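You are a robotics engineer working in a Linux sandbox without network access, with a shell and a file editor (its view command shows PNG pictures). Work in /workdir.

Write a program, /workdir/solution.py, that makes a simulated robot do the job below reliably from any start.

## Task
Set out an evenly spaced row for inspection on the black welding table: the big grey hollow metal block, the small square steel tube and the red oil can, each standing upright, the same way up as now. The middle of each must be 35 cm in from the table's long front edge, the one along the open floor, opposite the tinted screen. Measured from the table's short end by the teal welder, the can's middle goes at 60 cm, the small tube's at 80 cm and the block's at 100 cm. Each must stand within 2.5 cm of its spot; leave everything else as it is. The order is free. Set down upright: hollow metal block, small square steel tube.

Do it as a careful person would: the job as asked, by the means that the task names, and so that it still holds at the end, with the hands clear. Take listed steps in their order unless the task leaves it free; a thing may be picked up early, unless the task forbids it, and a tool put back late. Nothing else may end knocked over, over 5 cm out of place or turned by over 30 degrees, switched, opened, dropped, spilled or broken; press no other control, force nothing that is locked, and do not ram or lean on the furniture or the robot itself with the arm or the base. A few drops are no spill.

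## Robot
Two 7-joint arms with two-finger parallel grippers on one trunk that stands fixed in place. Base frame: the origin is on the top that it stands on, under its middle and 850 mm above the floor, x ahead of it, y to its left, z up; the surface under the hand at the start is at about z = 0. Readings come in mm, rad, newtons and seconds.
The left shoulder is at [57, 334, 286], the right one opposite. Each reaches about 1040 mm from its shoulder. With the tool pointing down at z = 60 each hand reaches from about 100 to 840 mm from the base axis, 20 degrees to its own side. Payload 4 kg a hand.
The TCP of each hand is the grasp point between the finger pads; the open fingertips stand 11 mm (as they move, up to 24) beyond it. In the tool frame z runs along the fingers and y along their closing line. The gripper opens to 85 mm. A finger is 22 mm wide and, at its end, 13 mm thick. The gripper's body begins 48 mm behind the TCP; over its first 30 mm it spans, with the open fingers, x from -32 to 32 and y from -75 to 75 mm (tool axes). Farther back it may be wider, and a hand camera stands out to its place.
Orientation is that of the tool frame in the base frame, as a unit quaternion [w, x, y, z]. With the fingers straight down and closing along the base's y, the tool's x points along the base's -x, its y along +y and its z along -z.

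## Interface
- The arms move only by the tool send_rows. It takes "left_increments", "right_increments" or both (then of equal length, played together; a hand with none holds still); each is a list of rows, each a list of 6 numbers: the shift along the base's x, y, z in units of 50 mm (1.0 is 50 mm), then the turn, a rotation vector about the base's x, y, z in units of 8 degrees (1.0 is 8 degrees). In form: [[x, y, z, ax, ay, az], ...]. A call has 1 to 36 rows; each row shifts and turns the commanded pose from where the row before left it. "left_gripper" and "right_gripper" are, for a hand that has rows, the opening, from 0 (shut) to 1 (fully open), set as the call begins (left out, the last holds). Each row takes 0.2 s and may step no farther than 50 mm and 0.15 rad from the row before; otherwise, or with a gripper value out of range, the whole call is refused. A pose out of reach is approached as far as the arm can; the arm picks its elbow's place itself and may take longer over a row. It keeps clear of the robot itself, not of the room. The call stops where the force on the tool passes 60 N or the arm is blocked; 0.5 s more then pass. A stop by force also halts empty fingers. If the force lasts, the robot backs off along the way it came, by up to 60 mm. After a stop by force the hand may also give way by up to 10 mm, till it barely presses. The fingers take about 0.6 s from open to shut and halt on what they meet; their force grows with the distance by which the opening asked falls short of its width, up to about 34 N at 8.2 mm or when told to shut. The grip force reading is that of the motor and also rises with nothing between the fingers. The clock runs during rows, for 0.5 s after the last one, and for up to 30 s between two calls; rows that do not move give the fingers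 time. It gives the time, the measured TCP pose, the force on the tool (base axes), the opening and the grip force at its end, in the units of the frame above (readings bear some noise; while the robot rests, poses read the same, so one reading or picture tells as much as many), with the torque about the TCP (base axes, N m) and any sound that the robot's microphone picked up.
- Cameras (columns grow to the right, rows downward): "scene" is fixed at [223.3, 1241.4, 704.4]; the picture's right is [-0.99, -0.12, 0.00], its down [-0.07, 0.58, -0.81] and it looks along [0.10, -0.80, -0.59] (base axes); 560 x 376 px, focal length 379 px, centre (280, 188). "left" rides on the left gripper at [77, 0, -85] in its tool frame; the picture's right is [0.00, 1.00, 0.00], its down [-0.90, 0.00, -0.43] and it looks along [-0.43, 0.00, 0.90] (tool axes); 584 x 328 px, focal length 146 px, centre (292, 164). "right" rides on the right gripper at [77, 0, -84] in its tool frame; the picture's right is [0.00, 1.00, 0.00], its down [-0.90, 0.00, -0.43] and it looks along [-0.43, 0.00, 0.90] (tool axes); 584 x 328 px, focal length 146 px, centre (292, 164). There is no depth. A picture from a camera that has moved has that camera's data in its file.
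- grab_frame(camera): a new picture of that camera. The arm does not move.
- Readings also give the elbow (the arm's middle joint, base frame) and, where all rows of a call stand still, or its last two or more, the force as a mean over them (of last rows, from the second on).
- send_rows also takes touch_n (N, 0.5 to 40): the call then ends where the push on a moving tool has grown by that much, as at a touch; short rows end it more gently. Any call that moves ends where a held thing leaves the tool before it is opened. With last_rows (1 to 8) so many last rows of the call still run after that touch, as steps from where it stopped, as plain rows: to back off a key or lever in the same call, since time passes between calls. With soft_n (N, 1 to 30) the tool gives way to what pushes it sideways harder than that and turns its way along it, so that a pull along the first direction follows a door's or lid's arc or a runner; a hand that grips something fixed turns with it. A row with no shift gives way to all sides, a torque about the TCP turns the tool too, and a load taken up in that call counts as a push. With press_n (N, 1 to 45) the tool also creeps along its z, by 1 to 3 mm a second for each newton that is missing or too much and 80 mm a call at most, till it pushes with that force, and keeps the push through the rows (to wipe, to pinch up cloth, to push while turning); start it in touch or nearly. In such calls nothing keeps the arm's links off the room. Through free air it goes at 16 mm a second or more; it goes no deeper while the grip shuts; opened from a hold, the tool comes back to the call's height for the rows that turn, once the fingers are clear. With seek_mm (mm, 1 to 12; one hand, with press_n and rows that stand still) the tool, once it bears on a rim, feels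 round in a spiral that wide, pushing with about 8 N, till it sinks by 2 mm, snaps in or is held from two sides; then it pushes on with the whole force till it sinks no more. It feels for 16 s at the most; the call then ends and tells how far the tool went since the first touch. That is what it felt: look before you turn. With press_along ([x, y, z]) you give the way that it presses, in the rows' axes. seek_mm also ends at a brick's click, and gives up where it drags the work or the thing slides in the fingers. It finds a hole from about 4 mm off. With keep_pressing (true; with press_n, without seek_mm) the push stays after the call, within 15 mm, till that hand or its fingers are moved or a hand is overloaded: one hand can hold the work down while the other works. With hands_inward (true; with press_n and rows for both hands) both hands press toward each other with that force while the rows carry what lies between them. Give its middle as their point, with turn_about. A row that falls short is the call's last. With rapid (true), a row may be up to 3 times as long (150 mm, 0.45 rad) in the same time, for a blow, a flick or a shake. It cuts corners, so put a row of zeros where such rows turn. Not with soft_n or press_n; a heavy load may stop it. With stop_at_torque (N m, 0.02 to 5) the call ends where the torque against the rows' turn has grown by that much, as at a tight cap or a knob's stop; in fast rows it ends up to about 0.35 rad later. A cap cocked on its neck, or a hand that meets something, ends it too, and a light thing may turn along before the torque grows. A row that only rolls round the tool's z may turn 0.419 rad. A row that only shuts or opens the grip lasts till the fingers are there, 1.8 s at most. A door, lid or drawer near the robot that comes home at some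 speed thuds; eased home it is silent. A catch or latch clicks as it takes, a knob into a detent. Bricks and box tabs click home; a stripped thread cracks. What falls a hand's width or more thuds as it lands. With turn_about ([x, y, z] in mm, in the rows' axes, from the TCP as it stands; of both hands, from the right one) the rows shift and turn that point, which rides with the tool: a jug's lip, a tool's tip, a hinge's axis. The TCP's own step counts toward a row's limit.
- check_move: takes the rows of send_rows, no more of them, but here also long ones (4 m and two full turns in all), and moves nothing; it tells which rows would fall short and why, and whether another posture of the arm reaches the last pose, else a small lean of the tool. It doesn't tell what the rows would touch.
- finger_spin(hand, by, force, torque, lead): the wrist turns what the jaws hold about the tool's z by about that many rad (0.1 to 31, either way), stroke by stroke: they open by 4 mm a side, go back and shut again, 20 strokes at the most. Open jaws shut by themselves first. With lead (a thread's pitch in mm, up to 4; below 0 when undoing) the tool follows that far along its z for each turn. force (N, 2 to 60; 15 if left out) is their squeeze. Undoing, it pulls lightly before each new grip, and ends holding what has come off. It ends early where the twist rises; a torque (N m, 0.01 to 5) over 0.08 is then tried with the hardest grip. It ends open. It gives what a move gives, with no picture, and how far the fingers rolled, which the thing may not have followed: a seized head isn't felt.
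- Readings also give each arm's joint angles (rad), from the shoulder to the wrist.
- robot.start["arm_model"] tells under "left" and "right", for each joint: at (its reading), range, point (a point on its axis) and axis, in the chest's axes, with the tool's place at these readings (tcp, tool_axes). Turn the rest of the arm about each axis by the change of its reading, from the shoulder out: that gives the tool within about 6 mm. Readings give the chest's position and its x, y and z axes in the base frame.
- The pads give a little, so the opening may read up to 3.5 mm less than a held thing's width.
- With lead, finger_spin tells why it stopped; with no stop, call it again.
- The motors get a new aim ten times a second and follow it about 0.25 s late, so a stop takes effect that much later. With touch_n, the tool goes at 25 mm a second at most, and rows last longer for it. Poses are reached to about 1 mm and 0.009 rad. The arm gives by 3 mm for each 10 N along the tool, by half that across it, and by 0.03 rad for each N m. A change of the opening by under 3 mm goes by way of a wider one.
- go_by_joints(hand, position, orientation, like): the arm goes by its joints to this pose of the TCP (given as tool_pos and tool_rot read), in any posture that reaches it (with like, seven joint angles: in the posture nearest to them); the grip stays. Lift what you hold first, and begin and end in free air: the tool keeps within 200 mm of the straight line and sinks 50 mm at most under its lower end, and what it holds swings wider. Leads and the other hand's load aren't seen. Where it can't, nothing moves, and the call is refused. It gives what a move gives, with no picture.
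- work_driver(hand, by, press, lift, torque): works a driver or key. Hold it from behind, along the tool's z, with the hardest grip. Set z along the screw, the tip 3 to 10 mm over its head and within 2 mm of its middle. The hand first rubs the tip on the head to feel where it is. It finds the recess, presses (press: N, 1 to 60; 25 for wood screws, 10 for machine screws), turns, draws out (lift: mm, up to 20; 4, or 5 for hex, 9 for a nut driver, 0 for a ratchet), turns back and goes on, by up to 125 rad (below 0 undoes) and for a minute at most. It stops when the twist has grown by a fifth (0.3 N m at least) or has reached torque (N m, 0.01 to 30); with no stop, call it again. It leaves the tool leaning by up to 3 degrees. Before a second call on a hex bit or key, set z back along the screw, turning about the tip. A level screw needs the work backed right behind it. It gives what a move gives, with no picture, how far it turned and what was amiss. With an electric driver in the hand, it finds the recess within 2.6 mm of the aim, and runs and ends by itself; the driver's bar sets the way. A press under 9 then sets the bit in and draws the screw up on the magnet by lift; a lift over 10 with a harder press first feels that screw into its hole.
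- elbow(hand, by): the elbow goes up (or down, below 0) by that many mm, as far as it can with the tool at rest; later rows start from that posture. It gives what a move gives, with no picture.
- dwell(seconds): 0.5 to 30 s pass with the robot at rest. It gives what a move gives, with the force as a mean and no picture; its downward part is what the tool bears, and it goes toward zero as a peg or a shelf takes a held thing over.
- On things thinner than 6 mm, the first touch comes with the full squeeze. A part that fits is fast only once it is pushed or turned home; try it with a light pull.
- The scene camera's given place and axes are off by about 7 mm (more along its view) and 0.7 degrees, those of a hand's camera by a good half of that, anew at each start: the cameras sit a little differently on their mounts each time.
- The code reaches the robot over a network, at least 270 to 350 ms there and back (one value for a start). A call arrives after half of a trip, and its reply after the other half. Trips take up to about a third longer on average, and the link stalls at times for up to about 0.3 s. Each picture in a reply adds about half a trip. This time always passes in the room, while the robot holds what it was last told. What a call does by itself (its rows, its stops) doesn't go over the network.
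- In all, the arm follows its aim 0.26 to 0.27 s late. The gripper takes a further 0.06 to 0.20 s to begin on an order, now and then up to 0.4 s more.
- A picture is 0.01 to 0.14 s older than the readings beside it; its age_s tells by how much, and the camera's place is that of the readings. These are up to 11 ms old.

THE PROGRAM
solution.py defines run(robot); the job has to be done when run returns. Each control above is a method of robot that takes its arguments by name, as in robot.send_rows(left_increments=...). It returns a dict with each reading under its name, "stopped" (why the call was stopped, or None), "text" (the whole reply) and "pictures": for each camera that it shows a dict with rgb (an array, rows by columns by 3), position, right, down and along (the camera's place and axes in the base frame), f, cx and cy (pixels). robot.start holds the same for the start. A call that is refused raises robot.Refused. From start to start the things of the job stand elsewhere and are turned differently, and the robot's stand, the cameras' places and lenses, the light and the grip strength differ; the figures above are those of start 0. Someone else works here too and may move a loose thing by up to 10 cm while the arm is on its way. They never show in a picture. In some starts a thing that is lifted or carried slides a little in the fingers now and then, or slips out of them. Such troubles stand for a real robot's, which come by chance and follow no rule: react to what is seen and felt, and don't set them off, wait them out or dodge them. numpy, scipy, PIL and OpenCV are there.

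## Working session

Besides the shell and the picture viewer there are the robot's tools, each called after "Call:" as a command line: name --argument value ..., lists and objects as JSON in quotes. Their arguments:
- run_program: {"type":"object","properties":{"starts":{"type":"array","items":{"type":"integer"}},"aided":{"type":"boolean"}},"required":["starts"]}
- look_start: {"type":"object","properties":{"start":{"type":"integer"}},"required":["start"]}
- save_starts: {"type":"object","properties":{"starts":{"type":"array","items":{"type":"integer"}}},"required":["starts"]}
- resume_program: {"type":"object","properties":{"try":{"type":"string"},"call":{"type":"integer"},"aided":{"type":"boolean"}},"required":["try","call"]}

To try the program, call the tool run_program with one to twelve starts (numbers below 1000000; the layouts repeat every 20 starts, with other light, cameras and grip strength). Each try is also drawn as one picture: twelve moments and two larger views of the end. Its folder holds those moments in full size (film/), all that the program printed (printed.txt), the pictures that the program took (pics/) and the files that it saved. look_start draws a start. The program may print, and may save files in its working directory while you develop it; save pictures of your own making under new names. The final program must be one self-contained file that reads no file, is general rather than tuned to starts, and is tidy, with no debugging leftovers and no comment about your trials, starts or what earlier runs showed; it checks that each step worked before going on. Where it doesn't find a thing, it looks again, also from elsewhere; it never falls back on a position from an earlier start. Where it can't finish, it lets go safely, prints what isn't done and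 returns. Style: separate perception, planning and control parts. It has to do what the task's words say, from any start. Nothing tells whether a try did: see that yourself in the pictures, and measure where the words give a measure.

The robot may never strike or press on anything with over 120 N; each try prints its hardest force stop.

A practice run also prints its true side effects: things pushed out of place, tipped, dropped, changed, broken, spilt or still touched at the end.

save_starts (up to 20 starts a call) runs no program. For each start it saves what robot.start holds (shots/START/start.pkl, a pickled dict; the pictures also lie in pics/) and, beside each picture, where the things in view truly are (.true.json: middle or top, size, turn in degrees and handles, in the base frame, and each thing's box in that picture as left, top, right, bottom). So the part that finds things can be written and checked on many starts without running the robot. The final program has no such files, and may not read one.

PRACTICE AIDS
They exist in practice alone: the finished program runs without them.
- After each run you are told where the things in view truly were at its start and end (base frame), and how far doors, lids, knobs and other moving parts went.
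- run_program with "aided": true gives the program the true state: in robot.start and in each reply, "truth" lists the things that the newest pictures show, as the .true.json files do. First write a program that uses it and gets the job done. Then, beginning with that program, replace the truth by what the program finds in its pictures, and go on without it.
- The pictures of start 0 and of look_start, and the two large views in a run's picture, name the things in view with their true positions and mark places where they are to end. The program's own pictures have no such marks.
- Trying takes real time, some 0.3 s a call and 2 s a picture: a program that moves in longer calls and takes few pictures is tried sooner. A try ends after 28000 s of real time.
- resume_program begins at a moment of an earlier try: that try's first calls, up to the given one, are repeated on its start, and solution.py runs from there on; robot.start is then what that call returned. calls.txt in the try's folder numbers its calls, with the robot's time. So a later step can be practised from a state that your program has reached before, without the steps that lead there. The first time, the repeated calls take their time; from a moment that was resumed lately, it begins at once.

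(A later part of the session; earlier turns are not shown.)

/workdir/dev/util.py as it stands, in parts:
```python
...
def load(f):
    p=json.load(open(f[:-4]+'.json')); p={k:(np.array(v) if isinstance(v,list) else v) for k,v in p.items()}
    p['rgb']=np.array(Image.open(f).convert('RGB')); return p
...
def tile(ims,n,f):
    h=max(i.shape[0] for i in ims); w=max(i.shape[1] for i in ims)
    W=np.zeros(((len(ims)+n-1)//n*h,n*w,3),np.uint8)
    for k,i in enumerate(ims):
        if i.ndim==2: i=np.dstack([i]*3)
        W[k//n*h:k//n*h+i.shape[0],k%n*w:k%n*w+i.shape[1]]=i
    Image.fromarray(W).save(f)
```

```bash
cd /workdir; cut -c1-230 runs/008_start21/trace.txt | sed -n 1,175p
```

```text
1 5.0 r send<move<travel [129.8, -600.6, 339.3] y-135 l-0 op 85.3 0.1 Fz -0.4 q [-0.7 -0.1  0.6  1.8  0.1  1.4  2. ] 
2 LOOK right ['look', 'look_from'] block[543, 241, 56]y-90t0 tube[226, 85, 30]y71t0 can[389, -79, 81]y-1t0
3 9.7 r send<move<travel [19.0, -660.2, 339.9] y-180 l-0 op 85.3 0.1 Fz -0.1 q [-0.9  0.1  0.8  1.7 -0.   1.4  1.8] 
4 LOOK right ['look', 'look_from'] block[543, 241, 56]y-90t0 tube[226, 85, 30]y71t0 can[389, -79, 81]y-1t0
5 15.9 r send<move<travel [301.8, -548.9, 330.3] y-90 l0 op 85.3 0.1 Fz 0.3 q [-0.4  0.   0.3  1.8 -0.   1.4  2.3] 
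6 19.8 l send<move<travel [230.0, 99.7, 342.0] y90 l0 op 85.5 0.0 Fz 0.7 q [-0.1 -0.1 -0.9  1.8 -0.   1.4  0.7] 
7 LOOK left ['look', 'look_from'] block[543, 241, 56]y-90t0 tube[226, 85, 30]y71t0 can[389, -79, 81]y-1t0
     table [(180.0, 233, array([-123.1, -491.2])), (-90.0, 186, array([ 185.9, -815.1])), (180.0, 270, array([-118. , -476.4])), (-90.0, 109, array([  59.9, -817.4])), (180.0, 149, array([-132.4,  121.2]))] Table(corner=array([-11
8 24.7 l send<move<travel [299.0, 50.4, 337.6] y180 l-0 op 85.5 0.0 Fz 0.7 q [ 0.2  0.2 -0.8  1.6  0.2  1.4 -1. ] 
9 LOOK left ['look', 'look_from'] block[543, 241, 56]y-90t0 tube[226, 85, 30]y71t0 can[389, -79, 81]y-1t0
     find oil can 420 (array([385.2, -80.9]), 183.5, 0.0, 0.81)
     find small square tube 420 (array([219.3,  81.3]), 51.9, -18.6, 0.51)
     find hollow metal block 420 None
10 38.1 l send<move<travel [470.1, 100.3, 340.9] y-180 l-0 op 85.5 0.0 Fz -0.3 q [ 0.1  0.5 -0.7  1.3  0.3  1.5 -0.8] 
11 LOOK left ['look', 'look_from'] block[543, 241, 56]y-90t0 tube[226, 85, 30]y71t0 can[389, -79, 81]y-1t0
     find hollow metal block 420 (array([540.6, 236.8]), 105.1, -0.1, 0.3)
12 CHECK every row is in reach
13 50.3 l send<grip<approach [469.7, 100.0, 341.2] y-180 l-0 op 64.3 0.1 Fz 0.2 q [ 0.1  0.5 -0.7  1.3  0.3  1.5 -0.8] 
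14 54.8 l send<move<travel [224.1, 80.4, 241.1] y71 l10 op 64.3 0.1 Fz -0.4 q [ 0.1  0.4 -1.3  1.9  0.5  1.3  0.3] 
15 57.2 l send<move<travel [222.6, 81.0, 132.6] y71 l10 op 64.3 0.1 Fz 0.4 q [ 0.3  0.6 -1.1  2.1  0.7  1.   0. ] 
16 LOOK left ['look', 'sight'] block[543, 241, 56]y-90t0 tube[226, 85, 30]y71t0 can[389, -79, 81]y-1t0
     find small square tube 130 (array([223.8,  89.5]), 63.2, -18.6, 0.28)
17 60.7 l send<move<approach [224.7, 89.2, 96.3] y71 l10 op 64.3 0.0 Fz 1.0 q [ 0.4  0.6 -1.   2.2  0.8  0.9 -0. ] 
18 LOOK left ['look', 'sight'] block[543, 241, 56]y-90t0 tube[257, 141, 30]y65t0 can[389, -79, 81]y-1t0
     find small square tube 130 (array([255.7, 147.2]), 62.0, -24.5, 0.15)
19 63.5 l send<grip<let_go [224.8, 89.2, 96.5] y71 l10 op 64.3 0.1 Fz 0.4 q [ 0.4  0.6 -1.   2.2  0.8  0.9 -0. ] 
20 66.2 l send<move<rise [224.5, 89.5, 238.6] y71 l10 op 64.3 0.1 Fz -0.1 q [ 0.1  0.4 -1.3  1.9  0.5  1.3  0.3] 
21 67.4 l send<grip<let_go [224.5, 89.8, 238.7] y71 l10 op 85.3 0.1 Fz -0.1 q [ 0.1  0.4 -1.3  1.9  0.5  1.3  0.3] 
##### Looking again: the small square tube has been moved.
22 CHECK every row is in reach
23 73.2 l send<grip<approach [224.5, 89.8, 238.7] y71 l10 op 64.5 0.0 Fz 0.6 q [ 0.1  0.4 -1.3  1.9  0.5  1.3  0.3] 
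24 77.0 l send<move<travel [255.0, 146.3, 240.5] y156 l10 op 64.5 0.0 Fz 0.2 q [-0.1  0.2 -0.9  2.   0.1  1.2 -0.5] 
25 79.4 l send<move<travel [256.1, 146.2, 136.4] y156 l10 op 64.5 0.1 Fz -0.4 q [ 0.1  0.4 -0.8  2.1  0.3  0.9 -0.7] 
26 LOOK left ['look', 'sight'] block[543, 241, 56]y-90t0 tube[257, 141, 30]y65t0 can[389, -79, 81]y-1t0
     find small square tube 130 (array([252.2, 138.8]), 62.2, -24.5, 0.47)
27 83.1 l send<move<approach [251.6, 139.9, 94.3] y156 l10 op 64.5 0.1 Fz 0.8 q [ 0.2  0.5 -0.8  2.2  0.4  0.8 -0.8] 
28 LOOK left ['look', 'sight'] block[543, 241, 56]y-90t0 tube[257, 141, 30]y65t0 can[389, -79, 81]y-1t0
     find small square tube 130 (array([251.7, 139.4]), 62.1, -24.7, 0.35)
29 86.9 l send<lower<feel_down [251.6, 139.5, 63.3] y156 l10 op 64.5 0.0 Fz 0.6 q [ 0.2  0.6 -0.7  2.2  0.5  0.7 -0.8] 
30 LOOK left ['look', 'sight'] block[543, 241, 56]y-90t0 tube[257, 141, 30]y65t0 can[389, -79, 81]y-1t0
     find small square tube 25 (array([252.4, 139.3]), 63.1, -25.2, 0.27)
31 89.7 l send<lower<feel_down [251.8, 139.8, 41.7] y156 l10 op 64.5 0.0 Fz -0.1 q [ 0.3  0.7 -0.6  2.2  0.6  0.6 -0.9] 
32 91.2 l send<grip<transfer [251.9, 139.1, 41.8] y155 l10 op 40.2 27.1 Fz -0.2 q [ 0.3  0.7 -0.6  2.2  0.6  0.6 -0.9] 
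33 93.2 l send<move<carry [252.1, 140.1, 86.4] y155 l10 op 40.2 28.1 Fz -2.0 q [ 0.2  0.5 -0.7  2.2  0.4  0.7 -0.8] 
34 97.4 l send<move<carry [222.6, -15.6, 84.1] y91 l10 op 40.2 27.9 Fz -1.7 q [ 0.6  0.8 -0.9  1.9  0.7  1.1 -0.3] 
35 100.6 l send<lower<set_down [222.1, -15.9, 42.2] y91 l10 op 40.2 27.7 Fz -2.5 q [ 0.7  0.9 -0.8  1.9  0.8  1.  -0.4] stopped in row 12 (left hand): the force on the tool changed by as much as was asked; the commanded pose now l
36 101.8 l send<lower<set_down [222.3, -16.3, 42.1] y91 l10 op 40.2 27.7 Fz -1.4 q [ 0.7  0.9 -0.8  1.9  0.8  1.  -0.4] stopped in row 2 (left hand): the force on the tool changed by as much as was asked; the commanded pose now li
37 103.0 l send<grip<let_go [222.2, -16.2, 42.0] y91 l10 op 64.4 0.1 Fz 0.7 q [ 0.7  0.9 -0.8  1.9  0.8  1.  -0.4] 
38 106.3 l send<move<rise [223.3, -15.4, 239.5] y91 l10 op 64.4 0.0 Fz -0.4 q [ 0.5  0.6 -1.   1.6  0.5  1.4 -0.1] 
39 107.6 l send<grip<let_go [223.3, -15.4, 239.3] y91 l10 op 84.9 0.0 Fz -0.1 q [ 0.5  0.6 -1.   1.6  0.5  1.4 -0.1] 
40 LOOK left ['look', 'transfer'] block[543, 241, 56]y-90t0 tube[222, -20, 30]y1t0 can[389, -79, 81]y-1t0
     find small square tube 150 (array([218.6, -16.9]), 62.5, 0.8, 0.45)
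41 CHECK every row is in reach
42 115.2 l send<move<travel [541.2, 236.1, 239.5] y180 l0 op 84.9 0.0 Fz 1.5 q [-0.2  0.6 -0.6  1.4  0.3  1.3 -0.5] 
43 116.8 l send<move<travel [539.1, 237.8, 220.9] y180 l0 op 84.9 0.0 Fz 0.6 q [-0.2  0.6 -0.6  1.5  0.4  1.2 -0.5] 
44 LOOK left ['look', 'sight'] block[543, 241, 56]y-90t0 tube[222, -20, 30]y1t0 can[389, -79, 81]y-1t0
     find hollow metal block 120 (array([539.3, 236.5]), 106.1, -0.2, 0.18)
45 120.4 l send<move<rise [538.4, 238.1, 240.7] y180 l0 op 84.9 0.0 Fz -0.1 q [-0.2  0.6 -0.6  1.4  0.3  1.3 -0.5] 
46 124.3 l send<move<travel [541.5, 236.6, 239.2] y90 l-0 op 84.9 0.0 Fz -0.6 q [-0.4  0.7 -1.   1.4  0.6  1.3  0.9] 
47 125.9 l send<move<travel [540.9, 237.3, 219.5] y90 l0 op 84.9 0.1 Fz 0.3 q [-0.4  0.7 -1.   1.5  0.6  1.3  0.9] 
48 LOOK left ['look', 'sight'] block[543, 241, 56]y-90t0 tube[222, -20, 30]y1t0 can[389, -79, 81]y-1t0
     find hollow metal block 120 (array([538.7, 244.2]), 107.6, -0.5, 0.25)
49 129.2 l send<move<rise [541.4, 237.9, 240.9] y90 l0 op 84.9 0.1 Fz 0.1 q [-0.4  0.7 -1.   1.4  0.6  1.4  0.9] 
50 131.2 l send<move<travel [541.8, 240.4, 239.4] y90 l20 op 84.9 0.2 Fz -0.3 q [-0.1  0.7 -0.9  1.3  0.8  1.6  0.7] 
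51 133.2 l send<move<travel [543.1, 241.0, 182.5] y89 l20 op 84.9 0.1 Fz -0.8 q [-0.1  0.8 -0.8  1.4  0.8  1.4  0.7] 
52 LOOK left ['look', 'sight'] block[543, 241, 56]y-90t0 tube[222, -20, 30]y1t0 can[389, -79, 81]y-1t0
     find hollow metal block 130 (array([543.1, 240.5]), 107.5, -0.3, 0.28)
53 137.1 l send<move<approach [542.9, 239.7, 139.6] y90 l20 op 84.9 0.0 Fz -0.9 q [-0.1  0.8 -0.8  1.5  0.9  1.4  0.6] 
54 LOOK left ['look', 'sight'] block[543, 241, 56]y-90t0 tube[222, -20, 30]y1t0 can[389, -79, 81]y-1t0
     find hollow metal block 130 (array([543.5, 240.9]), 107.4, -0.3, 0.25)
55 140.4 l send<move<settle [542.9, 241.1, 139.4] y90 l20 op 84.9 0.1 Fz -0.3 q [-0.1  0.8 -0.8  1.5  0.9  1.4  0.6] 
56 142.1 l send<move<settle [544.6, 241.1, 140.6] y89 l20 op 84.9 0.2 Fz 0.7 q [-0.1  0.8 -0.8  1.5  0.9  1.4  0.6] 
57 143.8 l send<move<settle [543.9, 241.0, 138.6] y90 l20 op 84.9 0.1 Fz -0.5 q [-0.1  0.8 -0.8  1.5  0.9  1.4  0.6] 
58 146.3 l send<lower<feel_down [543.1, 240.4, 107.7] y90 l20 op 84.9 0.0 Fz -0.2 q [-0.1  0.9 -0.8  1.5  0.9  1.3  0.6] 
59 LOOK left ['look', 'sight'] block[543, 241, 56]y-90t0 tube[222, -20, 30]y1t0 can[389, -79, 81]y-1t0
     find hollow metal block 25 (array([543.6, 241.2]), 107.6, -0.3, 0.18)
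60 149.3 l send<lower<feel_down [542.9, 240.9, 84.8] y90 l20 op 84.9 0.1 Fz -0.1 q [-0.   0.9 -0.8  1.5  0.9  1.3  0.6] 
61 150.5 l send<grip<transfer [542.4, 240.7, 85.1] y90 l20 op 79.8 27.7 Fz 1.6 q [-0.   0.9 -0.8  1.5  0.9  1.3  0.6] 
62 152.3 l send<move<carry [543.1, 241.9, 119.8] y90 l20 op 79.8 27.8 Fz -8.5 q [-0.1  0.9 -0.8  1.5  0.9  1.3  0.6] 
63 157.6 l send<move<carry [220.4, 184.6, 119.1] y90 l20 op 67.3 0.1 Fz -0.8 q [ 0.3  0.6 -1.   2.2  0.7  1.1 -0.2] 
64 158.6 l send<move<rise [220.7, 184.5, 119.1] y90 l20 op 67.3 0.0 Fz -0.3 q [ 0.3  0.6 -1.   2.2  0.7  1.1 -0.2] stopped in row 1 (left hand): the held thing left the tool; the commanded pose is now the measured one
##### Looking again: the left arm was stopped: stopped in row 1 (left hand): the held thing left the tool; the commanded pose is now the measured one.
65 161.2 l send<move<rise [220.2, 184.2, 239.8] y90 l20 op 67.3 0.0 Fz 0.2 q [-0.   0.3 -1.2  2.   0.4  1.4  0.2] 
66 165.3 l send<move<travel [301.3, 50.4, 341.1] y-180 l0 op 67.3 0.1 Fz -1.0 q [ 0.2  0.2 -0.8  1.6  0.2  1.4 -1. ] 
67 LOOK left ['look', 'look_from'] block[234, 187, 48]y-89t0 tube[222, -20, 30]y1t0 can[389, -79, 81]y-1t0
     find hollow metal block 420 (array([234. , 187.1]), 96.2, 1.2, 0.36)
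68 178.3 l take_posture<choose_transfer<transfer [596.2, -120.1, 399.8] y140 l-80 op 67.3 0.0 Fz -0.7 q [ 0.7  0.4 -0.   1.9  0.  -0.6  0. ] 
69 CHECK every row is in reach
70 180.0 l send<grip<approach [596.0, -120.2, 400.1] y140 l-80 op 85.5 0.0 Fz 0.2 q [ 0.7  0.4 -0.   1.9 -0.  -0.6  0. ] 
71 183.8 l send<move<travel [427.0, -7.6, 258.2] y60 l-80 op 85.5 0.0 Fz -0.4 q [-0.   0.9 -0.3  1.6  2.1 -1.5 -0.7] 
72 LOOK left ['look', 'sight'] block[234, 187, 48]y-89t0 tube[222, -20, 30]y1t0 can[389, -79, 81]y-1t0
     find oil can 130 (array([392.1, -73.9]), 180.7, 0.0, 0.61)
73 187.1 l send<move<approach [395.1, -71.4, 212.9] y60 l-80 op 85.5 0.2 Fz 0.2 q [ 0.1  1.  -0.3  1.6  2.  -1.4 -0.6] 
74 LOOK left ['look', 'sight'] block[234, 187, 48]y-89t0 tube[222, -20, 30]y1t0 can[389, -79, 81]y-1t0
     find oil can 130 (array([391.1, -77.2]), 175.1, 0.0, 0.69)
75 189.4 l send<move<settle [392.5, -73.6, 213.2] y60 l-80 op 85.5 0.2 Fz 0.2 q [ 0.1  1.  -0.3  1.6  2.  -1.3 -0.6] 
76 192.8 l send<lower<feel_down [392.4, -73.7, 154.5] y60 l-80 op 85.5 0.1 Fz 0.2 q [ 0.1  1.1 -0.3  1.6  2.  -1.3 -0.5] 
77 LOOK left ['look', 'sight'] block[234, 187, 48]y-89t0 tube[222, -20, 30]y1t0 can[389, -79, 81]y-1t0
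     find oil can 25 (array([389.8, -78.2]), 174.6, 0.0, 0.65)
78 197.8 l send<lower<feel_down [392.2, -74.2, 72.2] y60 l-80 op 85.5 0.1 Fz 0.7 q [ 0.1  1.3 -0.3  1.6  2.  -1.3 -0.4] 
79 199.2 l send<grip<transfer [392.1, -74.2, 72.2] y60 l-80 op 65.5 27.7 Fz 1.7 q [ 0.1  1.3 -0.3  1.6  2.  -1.3 -0.4] 
80 201.3 l send<move<carry [392.7, -73.4, 116.2] y60 l-80 op 65.5 28.1 Fz -3.8 q [ 0.1  1.2 -0.3  1.6  2.  -1.3 -0.5] 
81 205.1 l send<move<carry [227.3, -212.4, 117.8] y46 l-80 op 65.5 28.3 Fz -3.7 q [ 0.5  1.2 -0.4  1.6  1.9 -1.1 -0.5] 
82 208.4 l send<lower<set_down [226.2, -212.9, 72.4] y46 l-80 op 64.9 28.1 Fz -3.0 q [ 0.5  1.3 -0.4  1.6  1.9 -1.1 -0.4] stopped in row 13 (left hand): the force on the tool changed by as much as was asked; the commanded pose now
83 209.8 l send<lower<set_down [226.4, -212.5, 72.2] y46 l-80 op 64.9 28.1 Fz 0.0 q [ 0.5  1.3 -0.4  1.6  1.9 -1.1 -0.4] stopped in row 2 (left hand): the force on the tool changed by as much as was asked; the commanded pose now l
84 211.2 l send<grip<let_go [227.4, -212.7, 72.2] y46 l-80 op 84.7 0.0 Fz -0.5 q [ 0.5  1.3 -0.4  1.6  1.9 -1.1 -0.4] 
85 214.0 l send<move<rise [226.3, -213.6, 241.4] y46 l-80 op 84.7 0.0 Fz 0.3 q [ 0.4  0.9 -0.4  1.7  1.9 -1.2 -0.7] 
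86 LOOK left ['look', 'transfer'] block[234, 187, 48]y-89t0 tube[222, -20, 30]y1t0 can[223, -217, 81]y-15t0
     find oil can 150 None
87 216.3 l send<move<rise [227.3, -212.3, 278.7] y46 l-80 op 84.7 0.1 Fz 0.3 q [ 0.4  0.9 -0.4  1.7  1.9 -1.2 -0.8] 
88 226.7 l take_posture<travel<look_from [381.9, 60.0, 300.4] y140 l-0 op 84.7 0.0 Fz 0.4 q [ 0.7  0.3 -0.   1.6  0.   1.3  0. ] 
89 229.3 l send<move<travel [298.7, 50.6, 340.9] y-180 l0 op 84.7 0.0 Fz 0.9 q [ 0.9  0.1  0.   1.6 -0.   1.4 -0.9] 
90 LOOK left ['look', 'look_from'] block[234, 187, 48]y-89t0 tube[222, -20, 30]y1t0 can[223, -217, 81]y-15t0
     find oil can 420 (array([ 228.4, -209. ]), 186.4, 0.0, 0.69)
91 234.9 l send<move<travel [300.6, 550.5, 328.8] y90 l-0 op 84.7 0.1 Fz -0.1 q [ 1.2 -0.6  1.3  1.8  0.5  1.5  1.7] 
92 CHECK every row is in reach
93 240.6 r send<move<travel [233.8, 188.6, 240.3] y-89 l0 op 85.3 0.1 Fz -0.4 q [ 0.9  0.7 -0.6  1.2  0.4  1.4  0.1] 
94 242.2 r send<move<travel [233.8, 186.0, 220.1] y-89 l0 op 85.3 0.0 Fz 0.3 q [ 0.9  0.7 -0.6  1.2  0.4  1.3  0.1] 
95 LOOK right ['look', 'sight'] block[234, 187, 48]y-89t0 tube[222, -20, 30]y1t0 can[223, -217, 81]y-15t0
     find hollow metal block 120 (array([230. , 191.7]), 94.5, 0.5, 0.39)
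96 245.2 r send<move<rise [233.5, 185.8, 240.3] y-89 l-0 op 85.3 0.1 Fz 0.6 q [ 0.9  0.7 -0.6  1.2  0.4  1.4  0.1] 
97 249.1 r send<move<travel [232.8, 186.5, 239.1] y-179 l-0 op 85.3 0.1 Fz -0.6 q [ 1.1  0.6 -0.3  1.2  0.2  1.3 -1.3] 
98 250.7 r send<move<travel [234.3, 186.7, 220.0] y-179 l-0 op 85.3 0.1 Fz 0.4 q [ 1.1  0.7 -0.3  1.2  0.2  1.3 -1.3] 
99 LOOK right ['look', 'sight'] block[234, 187, 48]y-89t0 tube[222, -20, 30]y1t0 can[223, -217, 81]y-15t0
     find hollow metal block 120 (array([238.6, 190.9]), 94.7, 0.7, 0.35)
100 253.8 r send<move<rise [235.8, 187.1, 241.7] y-179 l0 op 85.3 0.1 Fz -0.7 q [ 1.1  0.6 -0.3  1.2  0.2  1.3 -1.3] 
101 255.6 r send<move<travel [232.9, 187.1, 239.2] y-179 l-0 op 85.3 0.1 Fz -0.3 q [ 1.1  0.6 -0.3  1.2  0.2  1.3 -1.4] 
102 257.6 r send<move<travel [233.8, 186.9, 169.0] y-179 l-0 op 85.3 0.1 Fz -0.1 q [ 1.1  0.7 -0.3  1.3  0.2  1.1 -1.4] 
103 LOOK right ['look', 'sight'] block[234, 187, 48]y-89t0 tube[222, -20, 30]y1t0 can[223, -217, 81]y-15t0
     find hollow metal block 130 (array([234.1, 186.8]), 94.5, 0.8, 0.33)
     find small square tube 120 (array([220.8, -22.3]), 55.3, 0.6, 0.3)
104 262.4 r send<move<approach [234.7, 187.5, 126.3] y-180 l-0 op 85.3 0.0 Fz -0.5 q [ 1.1  0.7 -0.2  1.4  0.2  1.  -1.4] 
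105 LOOK right ['look', 'sight'] block[234, 187, 48]y-89t0 tube[222, -20, 30]y1t0 can[223, -217, 81]y-15t0
     find hollow metal block 130 (array([234.2, 186.7]), 95.0, 0.5, 0.28)
106 265.8 r send<move<settle [233.7, 187.1, 126.3] y-180 l-0 op 85.3 0.0 Fz -0.4 q [ 1.1  0.7 -0.2  1.4  0.2  1.  -1.4] 
107 267.4 r send<move<settle [233.7, 185.9, 126.5] y-179 l0 op 85.3 0.1 Fz -0.5 q [ 1.1  0.7 -0.2  1.4  0.2  1.  -1.4] 
108 269.0 r send<move<settle [234.6, 186.8, 126.2] y-180 l0 op 85.3 0.1 Fz 0.0 q [ 1.1  0.7 -0.2  1.4  0.2  1.  -1.4] 
109 271.4 r send<lower<feel_down [234.8, 186.9, 95.2] y-180 l0 op 85.3 0.0 Fz -0.2 q [ 1.1  0.8 -0.3  1.4  0.2  1.  -1.4] 
110 LOOK right ['look', 'sight'] block[234, 187, 48]y-89t0 tube[222, -20, 30]y1t0 can[223, -217, 81]y-15t0
     find hollow metal block 25 None
111 273.1 r send<grip<let_go [234.7, 186.9, 95.2] y-180 l0 op 85.3 0.1 Fz -0.1 q [ 1.1  0.8 -0.3  1.4  0.2  1.  -1.4] 
112 276.0 r send<move<rise [236.0, 186.1, 239.8] y-180 l-0 op 85.3 0.1 Fz 0.4 q [ 1.1  0.6 -0.3  1.2  0.2  1.3 -1.4] 
113 LOOK right ['look', 'transfer'] block[234, 187, 48]y-89t0 tube[222, -20, 30]y1t0 can[223, -217, 81]y-15t0
     find hollow metal block 150 (array([234. , 187.4]), 95.7, 0.5, 0.35)
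##### Looking again: the hollow metal block is not where it was.
114 CHECK every row is in reach
115 280.7 r send<move<travel [233.9, 187.6, 240.0] y-180 l-0 op 85.3 0.1 Fz 0.0 q [ 1.1  0.6 -0.3  1.2  0.2  1.3 -1.4] 
116 282.7 r send<move<travel [234.8, 188.1, 170.1] y-180 l-0 op 85.3 0.1 Fz 0.1 q [ 1.1  0.7 -0.3  1.3  0.2  1.1 -1.4] 
117 LOOK right ['look', 'sight'] block[234, 187, 48]y-89t0 tube[222, -20, 30]y1t0 can[223, -217, 81]y-15t0
     find hollow metal block 130 (array([234.1, 186.8]), 94.7, 0.9, 0.33)
     find small square tube 120 (array([221.2, -21.2]), 56.3, 1.7, 0.27)
118 287.3 r send<move<approach [232.7, 186.9, 126.9] y-179 l0 op 85.3 0.1 Fz 0.0 q [ 1.1  0.7 -0.2  1.4  0.2  1.  -1.4] 
119 LOOK right ['look', 'sight'] block[234, 187, 48]y-89t0 tube[222, -20, 30]y1t0 can[223, -217, 81]y-15t0
     find hollow metal block 130 (array([234. , 186.8]), 94.8, 0.8, 0.26)
120 290.6 r send<move<settle [233.8, 186.8, 128.9] y-179 l0 op 85.3 0.0 Fz -0.3 q [ 1.1  0.7 -0.2  1.4  0.2  1.  -1.4] 
121 293.1 r send<lower<feel_down [234.2, 186.3, 92.7] y-179 l0 op 85.3 0.0 Fz -0.3 q [ 1.1  0.8 -0.3  1.4  0.2  1.  -1.4] 
122 LOOK right ['look', 'sight'] block[234, 187, 48]y-89t0 tube[222, -20, 30]y1t0 can[223, -217, 81]y-15t0
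     find hollow metal block 25 None
123 294.8 r send<grip<let_go [234.2, 186.6, 93.2] y-179 l0 op 85.3 0.0 Fz 0.6 q [ 1.1  0.8 -0.3  1.4  0.2  1.  -1.4] 
124 297.6 r send<move<rise [232.8, 187.5, 240.0] y-179 l0 op 85.3 0.0 Fz 0.1 q [ 1.1  0.6 -0.3  1.2  0.2  1.3 -1.3] 
125 LOOK right ['look', 'transfer'] block[234, 187, 48]y-89t0 tube[222, -20, 30]y1t0 can[223, -217, 81]y-15t0
     find hollow metal block 150 (array([234. , 187.2]), 95.1, 0.8, 0.33)
##### Looking again: the hollow metal block is not where it was.
126 CHECK every row is in reach
127 302.2 r send<move<travel [235.4, 185.7, 239.3] y-179 l-0 op 85.3 0.1 Fz 0.3 q [ 1.1  0.6 -0.3  1.2  0.2  1.3 -1.3] 
128 304.3 r send<move<travel [234.1, 187.1, 171.7] y-179 l0 op 85.3 0.1 Fz -0.2 q [ 1.1  0.7 -0.3  1.3  0.2  1.1 -1.4] 
129 LOOK right ['look', 'sight'] block[234, 187, 48]y-89t0 tube[222, -20, 30]y1t0 can[223, -217, 81]y-15t0
     find hollow metal block 130 (array([234.2, 186.9]), 94.9, 0.9, 0.32)
     find small square tube 120 (array([220.9, -22.4]), 55.3, 0.8, 0.31)
130 308.8 r send<move<approach [234.0, 187.7, 126.9] y-179 l-0 op 85.3 0.1 Fz 0.2 q [ 1.1  0.7 -0.3  1.4  0.2  1.  -1.4] 
131 LOOK right ['look', 'sight'] block[234, 187, 48]y-89t0 tube[222, -20, 30]y1t0 can[223, -217, 81]y-15t0
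     find hollow metal block 130 (array([233.8, 186.7]), 94.5, 0.7, 0.27)
132 311.8 r send<move<settle [233.8, 186.7, 127.4] y-179 l0 op 85.3 0.0 Fz 0.4 q [ 1.1  0.7 -0.3  1.4  0.2  1.  -1.4] 
133 314.2 r send<lower<feel_down [234.0, 186.5, 94.4] y-179 l0 op 85.3 0.0 Fz -0.1 q [ 1.1  0.8 -0.2  1.4  0.2  1.  -1.4] 
134 LOOK right ['look', 'sight'] block[234, 187, 48]y-89t0 tube[222, -20, 30]y1t0 can[223, -217, 81]y-15t0
```

```bash
cd /workdir && cat > dev/brief.py <<'E'
import sys,re
f=sys.argv[1]; a=int(sys.argv[2]) if len(sys.argv)>2 else 0; b=int(sys.argv[3]) if len(sys.argv)>3 else 9999
n=0; last=None
for l in open(f+'/trace.txt'):
    m=re.match(r'(\d+) ',l)
    if m: n=int(m.group(1))
    if not a<=n<=b: continue
    l=l.rstrip().replace('send<','').replace('array','').replace("['look', ",'[').replace('small square ','').replace('hollow metal ','').replace('oil ','')
    if 'LOOK' in l:
        h,t=l.split(']',1)
        l=h+']'+(t if t!=last else ''); last=t
    l=re.sub(r' q \[[^\]]*\]','',l); l=re.sub(r'stopped in row \d+ \(\w+ hand\): ','STOP ',l); l=re.sub(r'; the commanded.*?(?=heard|$)',' ',l)
    l=l.replace('the force on the tool changed by as much as was asked','touch'); l=re.sub(r'(\d)\.\d(?=[,\]])',r'\1',l) if 'find' not in l else l
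    print(l[:200])
E
python3 dev/brief.py runs/008_start28 0 125
```

```text
1 5.2 r move<travel [130, -600, 342] y-135 l-0 op 85.1 0.0 Fz 0.7
2 LOOK right ['look_from'] block[543, 291, 56]y-90t0 tube[340, 49, 30]y164t0 can[330, -60, 81]y-90t0
3 10.0 r move<travel [17, -658, 339] y180 l-0 op 85.1 0.0 Fz 0.4
4 LOOK right ['look_from']
5 16.2 r move<travel [303, -550, 330] y-90 l0 op 85.1 0.2 Fz 0.0
6 20.1 l move<travel [228, 100, 338] y90 l-0 op 85.0 0.0 Fz -0.6
7 LOOK left ['look_from']
     table [(180, 204, ([-122, -493])), (-90, 184, ([ 201, -771])), (180, 253, ([-126, -453. ])), (-90, 98, ([  18, -770])), (180, 144, ([-126,  122]))] Table(corner=([-123, -772]), yaw=np.float64(0.2
8 25.2 l move<travel [301, 48, 340] y-180 l0 op 85.0 0.0 Fz -0.6
9 LOOK left ['look_from']
     find can 420 (([329.9, -61.2]), 172.9, 0.0, 0.93)
     find tube 420 (([338.5,  46. ]), 47.5, -15.3, 0.34)
     find block 420 None
10 38.3 l move<travel [471, 101, 337] y180 l0 op 85.0 0.1 Fz 0.5
11 LOOK left ['look_from']
     find block 420 (([541.7, 290. ]), 95.8, -0.0, 0.3)
12 57.0 l move<travel [299, 546, 332] y90 l-0 op 85.0 0.1 Fz -0.6
13 CHECK every row is in reach
14 58.8 r grip<approach [303, -550, 330] y-90 l0 op 64.4 0.0 Fz -0.1
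15 63.6 r move<travel [340, 47, 237] y-106 l10 op 64.4 0.2 Fz 0.1
16 66.0 r move<travel [339, 44, 135] y-105 l10 op 64.4 0.1 Fz -0.4
17 LOOK right ['sight']
     find tube 130 (([335.6,  40.9]), 50.0, -15.5, 0.4)
18 69.5 r move<approach [334, 40, 82] y-106 l10 op 64.4 0.0 Fz -0.8
19 LOOK right ['sight']
     find tube 130 (([335.4,  41.2]), 51.2, -14.8, 0.18)
20 73.5 r lower<feel_down [335, 41, 51] y-106 l10 op 64.4 0.1 Fz -0.3
21 LOOK right ['sight']
     find tube 25 (([335.4,  41.3]), 51.6, -15.1, 0.15)
22 76.4 r lower<feel_down [336, 39, 31] y-106 l10 op 64.4 0.0 Fz -1.2
23 77.8 r grip<transfer [336, 40, 32] y-106 l10 op 41.9 32.3 Fz 1.8
24 79.9 r move<carry [335, 40, 83] y-106 l10 op 41.9 32.1 Fz -2.3
25 82.9 r move<carry [224, 28, 85] y-90 l10 op 40.0 32.7 Fz -1.9
26 86.4 r lower<set_down [223, 30, 37] y-90 l10 op 40.0 32.5 Fz -1.6 STOP touch 
27 87.7 r lower<set_down [223, 30, 37] y-90 l10 op 40.0 33.4 Fz -2.3 STOP touch 
28 89.0 r grip<let_go [223, 30, 37] y-90 l10 op 64.3 0.0 Fz 0.2
29 92.3 r move<rise [222, 28, 239] y-90 l10 op 64.3 0.1 Fz 0.8
30 93.7 r grip<let_go [222, 28, 239] y-90 l10 op 85.1 0.0 Fz 0.2
31 LOOK right ['transfer'] block[543, 291, 56]y-90t0 tube[224, 41, 30]y-180t0 can[330, -60, 81]y-90t0
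     find tube 150 (([221.7,  32.3]), 45.5, 1.5, 0.49)
32 101.6 r move<travel [298, -549, 332] y-90 l0 op 85.1 0.1 Fz -0.1
33 CHECK every row is in reach
34 105.8 l move<travel [542, 287, 238] y-180 l0 op 85.0 0.0 Fz 0.1
35 107.4 l move<travel [541, 290, 222] y-180 l0 op 85.0 0.0 Fz -0.2
36 LOOK left ['sight']
     find block 120 (([542.2, 289. ]), 100.9, 0.1, 0.18)
37 111.1 l move<rise [540, 291, 240] y-180 l0 op 85.0 0.0 Fz 0.2
38 115.0 l move<travel [541, 290, 240] y90 l-0 op 85.0 0.1 Fz 0.7
39 116.7 l move<travel [540, 289, 220] y90 l-0 op 85.0 0.0 Fz 0.7
40 LOOK left ['sight']
     find block 120 (([540.9, 292.5]), 100.4, -0.2, 0.24)
41 119.9 l move<rise [542, 290, 240] y90 l-0 op 85.0 0.2 Fz -0.2
42 121.9 l move<travel [542, 290, 239] y90 l20 op 85.0 0.1 Fz 0.4
43 124.0 l move<travel [543, 292, 174] y90 l20 op 85.0 0.1 Fz 0.4
44 LOOK left ['sight']
     find block 130 (([543.4, 294.5]), 99.8, -0.1, 0.27)
45 127.9 l move<approach [544, 294, 133] y89 l20 op 85.0 0.0 Fz 0.3
46 LOOK left ['sight']
     find block 130 (([543.9, 292.6]), 101.2, 0.0, 0.23)
47 131.5 l move<settle [542, 292, 132] y90 l20 op 85.0 0.1 Fz -0.3
48 133.2 l move<settle [545, 293, 133] y90 l20 op 85.0 0.1 Fz -0.5
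49 134.9 l move<settle [542, 292, 134] y90 l20 op 85.0 0.0 Fz 0.2
50 137.3 l lower<feel_down [543, 293, 101] y90 l20 op 85.0 0.0 Fz -0.5
51 LOOK left ['sight']
     find block 25 (([543.8, 293. ]), 100.9, -0.4, 0.15)
52 140.2 l lower<feel_down [542, 292, 80] y90 l20 op 85.0 0.1 Fz 0.2
53 141.4 l grip<transfer [542, 291, 80] y90 l20 op 79.8 32.9 Fz 0.6
54 143.5 l move<carry [542, 291, 119] y90 l20 op 79.8 32.8 Fz -8.6
55 148.8 l move<carry [222, 229, 117] y165 l20 op 79.8 32.0 Fz -8.1
56 151.6 l lower<set_down [224, 229, 84] y165 l20 op 79.8 33.0 Fz -9.1 STOP touch 
57 152.8 l lower<set_down [224, 229, 83] y165 l20 op 79.8 32.9 Fz -9.4 STOP touch 
58 154.1 l grip<let_go [224, 228, 83] y165 l20 op 85.1 0.1 Fz -0.1
59 156.9 l move<rise [222, 227, 241] y165 l20 op 85.1 0.0 Fz 0.2
60 LOOK left ['transfer'] block[225, 229, 48]y-15t0 tube[224, 41, 30]y-180t0 can[330, -60, 81]y-90t0
     find block 150 (([222.4, 230.1]), 90.9, -14.7, 0.32)
61 161.4 l move<rise [223, 228, 278] y165 l20 op 85.1 0.0 Fz 0.0
62 169.1 l take_posture<choose_transfer<transfer [596, -119, 400] y140 l-80 op 85.1 0.0 Fz 0.4
63 CHECK every row is in reach
64 173.2 l move<travel [372, 12, 249] y60 l-80 op 85.1 0.2 Fz 0.6
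65 LOOK left ['sight']
     find can 130 (([330.4, -61.3]), 179.6, 0.0, 0.66)
66 176.6 l move<approach [331, -56, 211] y60 l-80 op 85.1 0.1 Fz -0.5
67 LOOK left ['sight']
     find can 130 (([339.1, -49.8]), 190.5, 0.0, 0.52)
68 178.3 l grip<let_go [331, -56, 212] y60 l-80 op 85.1 0.0 Fz 0.5
69 180.2 l move<rise [331, -56, 240] y60 l-80 op 85.1 0.1 Fz 0.4
##### Looking again: the can has been moved.
70 CHECK every row is in reach
71 183.2 l move<travel [381, 22, 265] y60 l-80 op 85.1 0.1 Fz 0.4
72 LOOK left ['sight']
     find can 130 (([330.8, -60.1]), 180.8, 0.0, 0.68)
73 186.8 l move<approach [334, -57, 212] y60 l-80 op 85.1 0.1 Fz 0.2
74 LOOK left ['sight']
     find can 130 (([329.5, -63.4]), 175.7, 0.0, 0.72)
75 189.2 l move<settle [330, -60, 213] y60 l-80 op 85.1 0.1 Fz 0.3
76 192.6 l lower<feel_down [331, -59, 154] y60 l-80 op 85.1 0.0 Fz -0.9
77 LOOK left ['sight']
     find can 25 (([327.9, -66.2]), 173.9, 0.0, 0.62)
78 197.8 l lower<feel_down [330, -59, 71] y60 l-80 op 85.1 0.1 Fz 0.4
79 199.3 l grip<transfer [330, -59, 71] y60 l-80 op 65.1 32.7 Fz 1.1
80 201.3 l move<carry [330, -58, 117] y60 l-80 op 65.1 32.5 Fz -3.3
81 204.6 l move<carry [226, -170, 117] y45 l-80 op 64.6 32.7 Fz -2.7
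82 207.6 l lower<set_down [226, -169, 78] y45 l-80 op 64.6 32.5 Fz -3.6 STOP touch 
83 208.9 l lower<set_down [226, -169, 78] y45 l-80 op 64.6 32.9 Fz -3.1 STOP touch 
84 210.2 l grip<let_go [226, -169, 78] y45 l-80 op 85.0 0.1 Fz -0.3
85 213.1 l move<rise [228, -169, 241] y45 l-80 op 85.0 0.0 Fz 0.8
86 LOOK left ['transfer'] block[225, 229, 48]y-15t0 tube[224, 41, 30]y-180t0 can[226, -170, 81]y-107t0
     find can 150 None
87 215.5 l move<rise [227, -170, 279] y45 l-80 op 85.0 0.1 Fz 0.6
88 225.5 l take_posture<travel<look_from [381, 60, 299] y140 l-0 op 85.0 0.1 Fz 0.1
89 228.2 l move<travel [300, 50, 340] y-180 l-0 op 85.0 0.0 Fz -0.1
90 LOOK left ['look_from']
     find can 420 (([ 232.8, -161. ]), 181.3, 0.0, 0.76)
91 236.3 l take_posture<choose_transfer<transfer [596, -120, 400] y140 l-80 op 85.0 0.0 Fz -0.5
92 CHECK every row is in reach
93 240.8 l move<travel [291, -101, 255] y45 l-80 op 85.0 0.0 Fz 0.6
94 LOOK left ['sight']
     find can 130 (([ 227.8, -169.4]), 179.7, 0.0, 0.77)
95 244.2 l move<approach [232, -166, 211] y45 l-80 op 85.0 0.1 Fz -0.7
96 LOOK left ['sight']
     find can 130 (([ 223.6, -173.5]), 175.1, 0.0, 0.7)
97 246.6 l move<settle [226, -170, 212] y45 l-80 op 85.0 0.1 Fz 0.4
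98 250.1 l lower<feel_down [226, -170, 155] y45 l-80 op 85.0 0.1 Fz 0.2
99 LOOK left ['sight']
     find can 25 (([ 222.4, -174.8]), 173.6, 0.0, 0.66)
100 255.2 l lower<feel_down [226, -171, 69] y45 l-80 op 85.0 0.1 Fz 0.6
101 256.6 l grip<transfer [225, -171, 70] y45 l-80 op 65.1 32.8 Fz 1.0
102 258.7 l move<carry [227, -171, 116] y45 l-80 op 65.1 32.9 Fz -3.6
103 260.4 l move<carry [225, -167, 117] y46 l-80 op 65.1 32.2 Fz -2.8
104 263.7 l lower<set_down [225, -168, 70] y46 l-80 op 65.1 32.2 Fz -2.3 STOP touch 
105 265.1 l lower<set_down [225, -167, 70] y46 l-80 op 65.1 32.7 Fz -3.0 STOP touch 
106 266.3 l grip<let_go [226, -167, 70] y45 l-80 op 85.3 0.1 Fz -0.1
107 269.4 l move<rise [224, -167, 240] y45 l-80 op 85.3 0.0 Fz 1.1
108 LOOK left ['transfer'] block[225, 229, 48]y-15t0 tube[224, 41, 30]y-180t0 can[226, -167, 81]y-106t0
     find can 150 None
109 271.8 l move<rise [226, -166, 279] y46 l-80 op 85.3 0.1 Fz 0.6
110 280.0 l take_posture<travel<look_from [381, 59, 299] y140 l-0 op 85.3 0.0 Fz -0.4
111 282.6 l move<travel [299, 49, 340] y180 l0 op 85.3 0.1 Fz 1.0
112 LOOK left ['look_from']
     find can 420 (([ 232.1, -158.4]), 179.9, 0.0, 0.75)
113 290.6 l take_posture<choose_transfer<transfer [596, -119, 400] y140 l-80 op 85.3 0.0 Fz 0.8
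114 CHECK every row is in reach
115 295.1 l move<travel [290, -99, 252] y45 l-80 op 85.3 0.1 Fz 0.1
116 LOOK left ['sight']
     find can 130 (([ 228.3, -165.7]), 180.3, 0.0, 0.76)
117 298.4 l move<approach [231, -162, 214] y45 l-80 op 85.3 0.2 Fz -0.5
118 LOOK left ['sight']
     find can 130 (([ 224.5, -169.7]), 176.1, 0.0, 0.69)
119 300.8 l move<settle [228, -166, 213] y45 l-80 op 85.3 0.1 Fz -0.7
120 304.3 l lower<feel_down [227, -167, 156] y45 l-80 op 85.3 0.0 Fz 0.2
121 LOOK left ['sight']
     find can 25 (([ 223. , -171.5]), 173.8, 0.0, 0.67)
122 309.3 l lower<feel_down [227, -166, 70] y45 l-80 op 85.3 0.0 Fz 0.1
123 310.6 l grip<transfer [227, -166, 71] y45 l-80 op 65.0 32.5 Fz 0.4
124 312.7 l move<carry [227, -166, 117] y45 l-80 op 65.0 33.0 Fz -3.1
125 314.4 l move<carry [227, -168, 117] y45 l-80 op 65.0 33.0 Fz -3.0
```

```bash
cd /workdir && cat > /tmp/v.py <<'E'
import sys; sys.path.insert(0,'/workdir/dev')
from util import *
ims=[]
for r,ns in (('008_start32',(2,7)),('008_start21',(2,9)),('008_start28',(4,11))):
    V={v['n']:v for v in pickle.load(open(f'/workdir/runs/{r}/views.pkl','rb'))}
    for n in ns: ims.append(cv2.resize(V[n]['pic']['rgb'],None,fx=1.6,fy=1.6,interpolation=cv2.INTER_CUBIC)); print(V[n]['pic']['f'])
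tile(ims,2,'/workdir/dev/a.png')
E
python3 /tmp/v.py; python3 dev/brief.py runs/008_start32 0 30
```

```text
146.2
146.2
146.2
146.2
146.2
146.2
1 5.1 r move<travel [129, -601, 339] y-135 l-0 op 85.1 0.1 Fz 0.4
2 LOOK right ['look_from'] block[543, 191, 56]y-90t0 tube[365, -117, 30]y180t0 can[168, -137, 81]y-89t0
3 9.9 r move<travel [20, -659, 340] y-180 l0 op 85.1 0.2 Fz -0.7
4 LOOK right ['look_from']
5 16.1 r move<travel [300, -550, 330] y-90 l0 op 85.1 0.1 Fz -0.1
6 19.9 l move<travel [231, 100, 341] y90 l-0 op 85.1 0.0 Fz -0.3
7 LOOK left ['look_from']
     table [(180, 253, ([-127, -540])), (180, 274, ([-128, -503])), (-90, 114, ([  37, -882])), (180, 160, ([-119,  121]))] None
8 24.7 r move<travel [60, -679, 340] y-160 l-0 op 85.1 0.0 Fz 0.5
9 LOOK right ['look_from']
     table [(180, 253, ([-127, -540])), (180, 274, ([-128, -503])), (-90, 114, ([  37, -882])), (180, 160, ([-119,  121])), (180, 281, ([-127, -489. ])), (-90, 100, ([  36, -881]))] Table(corner=([-13
10 30.5 r move<travel [300, -549, 329] y-90 l0 op 85.1 0.1 Fz -0.3
11 34.4 l move<travel [299, 49, 339] y-180 l0 op 85.1 0.1 Fz 0.0
12 LOOK left ['look_from']
     find can 420 None
     find tube 420 (([ 369.5, -117.2]), 50.9, -0.5, 0.3)
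     find block 420 None
13 46.2 l move<travel [471, 99, 339] y-180 l-0 op 85.1 0.1 Fz 0.0
14 LOOK left ['look_from']
     find can 420 None
     find block 420 (([548.1, 194.4]), 104.5, 0.0, 0.3)
15 54.7 l move<travel [198, -19, 339] y180 l-0 op 85.1 0.1 Fz 0.2
16 LOOK left ['look_from']
     find can 420 (([ 177.3, -127.7]), 186.3, 0.0, 0.87)
17 66.3 l take_posture<choose_transfer<transfer [596, -119, 400] y140 l-80 op 85.1 0.0 Fz -0.1
18 CHECK every row is in reach
19 70.3 l move<travel [218, -54, 259] y60 l-80 op 85.1 0.0 Fz 0.9
20 LOOK left ['sight']
     find can 130 (([ 174.4, -135.5]), 183.6, 0.0, 0.75)
21 73.7 l move<approach [175, -133, 213] y60 l-80 op 85.1 0.2 Fz 0.1
22 LOOK left ['sight']
     find can 130 (([ 171.8, -140.9]), 178.6, 0.0, 0.77)
23 76.0 l move<settle [173, -137, 214] y60 l-80 op 85.1 0.1 Fz -0.2
24 79.4 l lower<feel_down [174, -138, 159] y60 l-80 op 85.1 0.1 Fz -0.1
25 LOOK left ['sight']
     find can 25 (([ 171.3, -141.9]), 178.1, 0.0, 0.64)
26 84.7 l lower<feel_down [174, -137, 75] y60 l-80 op 85.1 0.1 Fz 0.6
27 86.1 l grip<transfer [173, -137, 74] y60 l-80 op 65.9 22.8 Fz 0.3
28 88.2 l move<carry [173, -138, 116] y60 l-80 op 65.9 22.6 Fz -3.0
29 91.4 l move<carry [224, -278, 116] y89 l-80 op 65.9 22.8 Fz -2.6
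30 94.6 l lower<set_down [224, -278, 74] y89 l-80 op 65.9 23.1 Fz 0.1 STOP touch 
```

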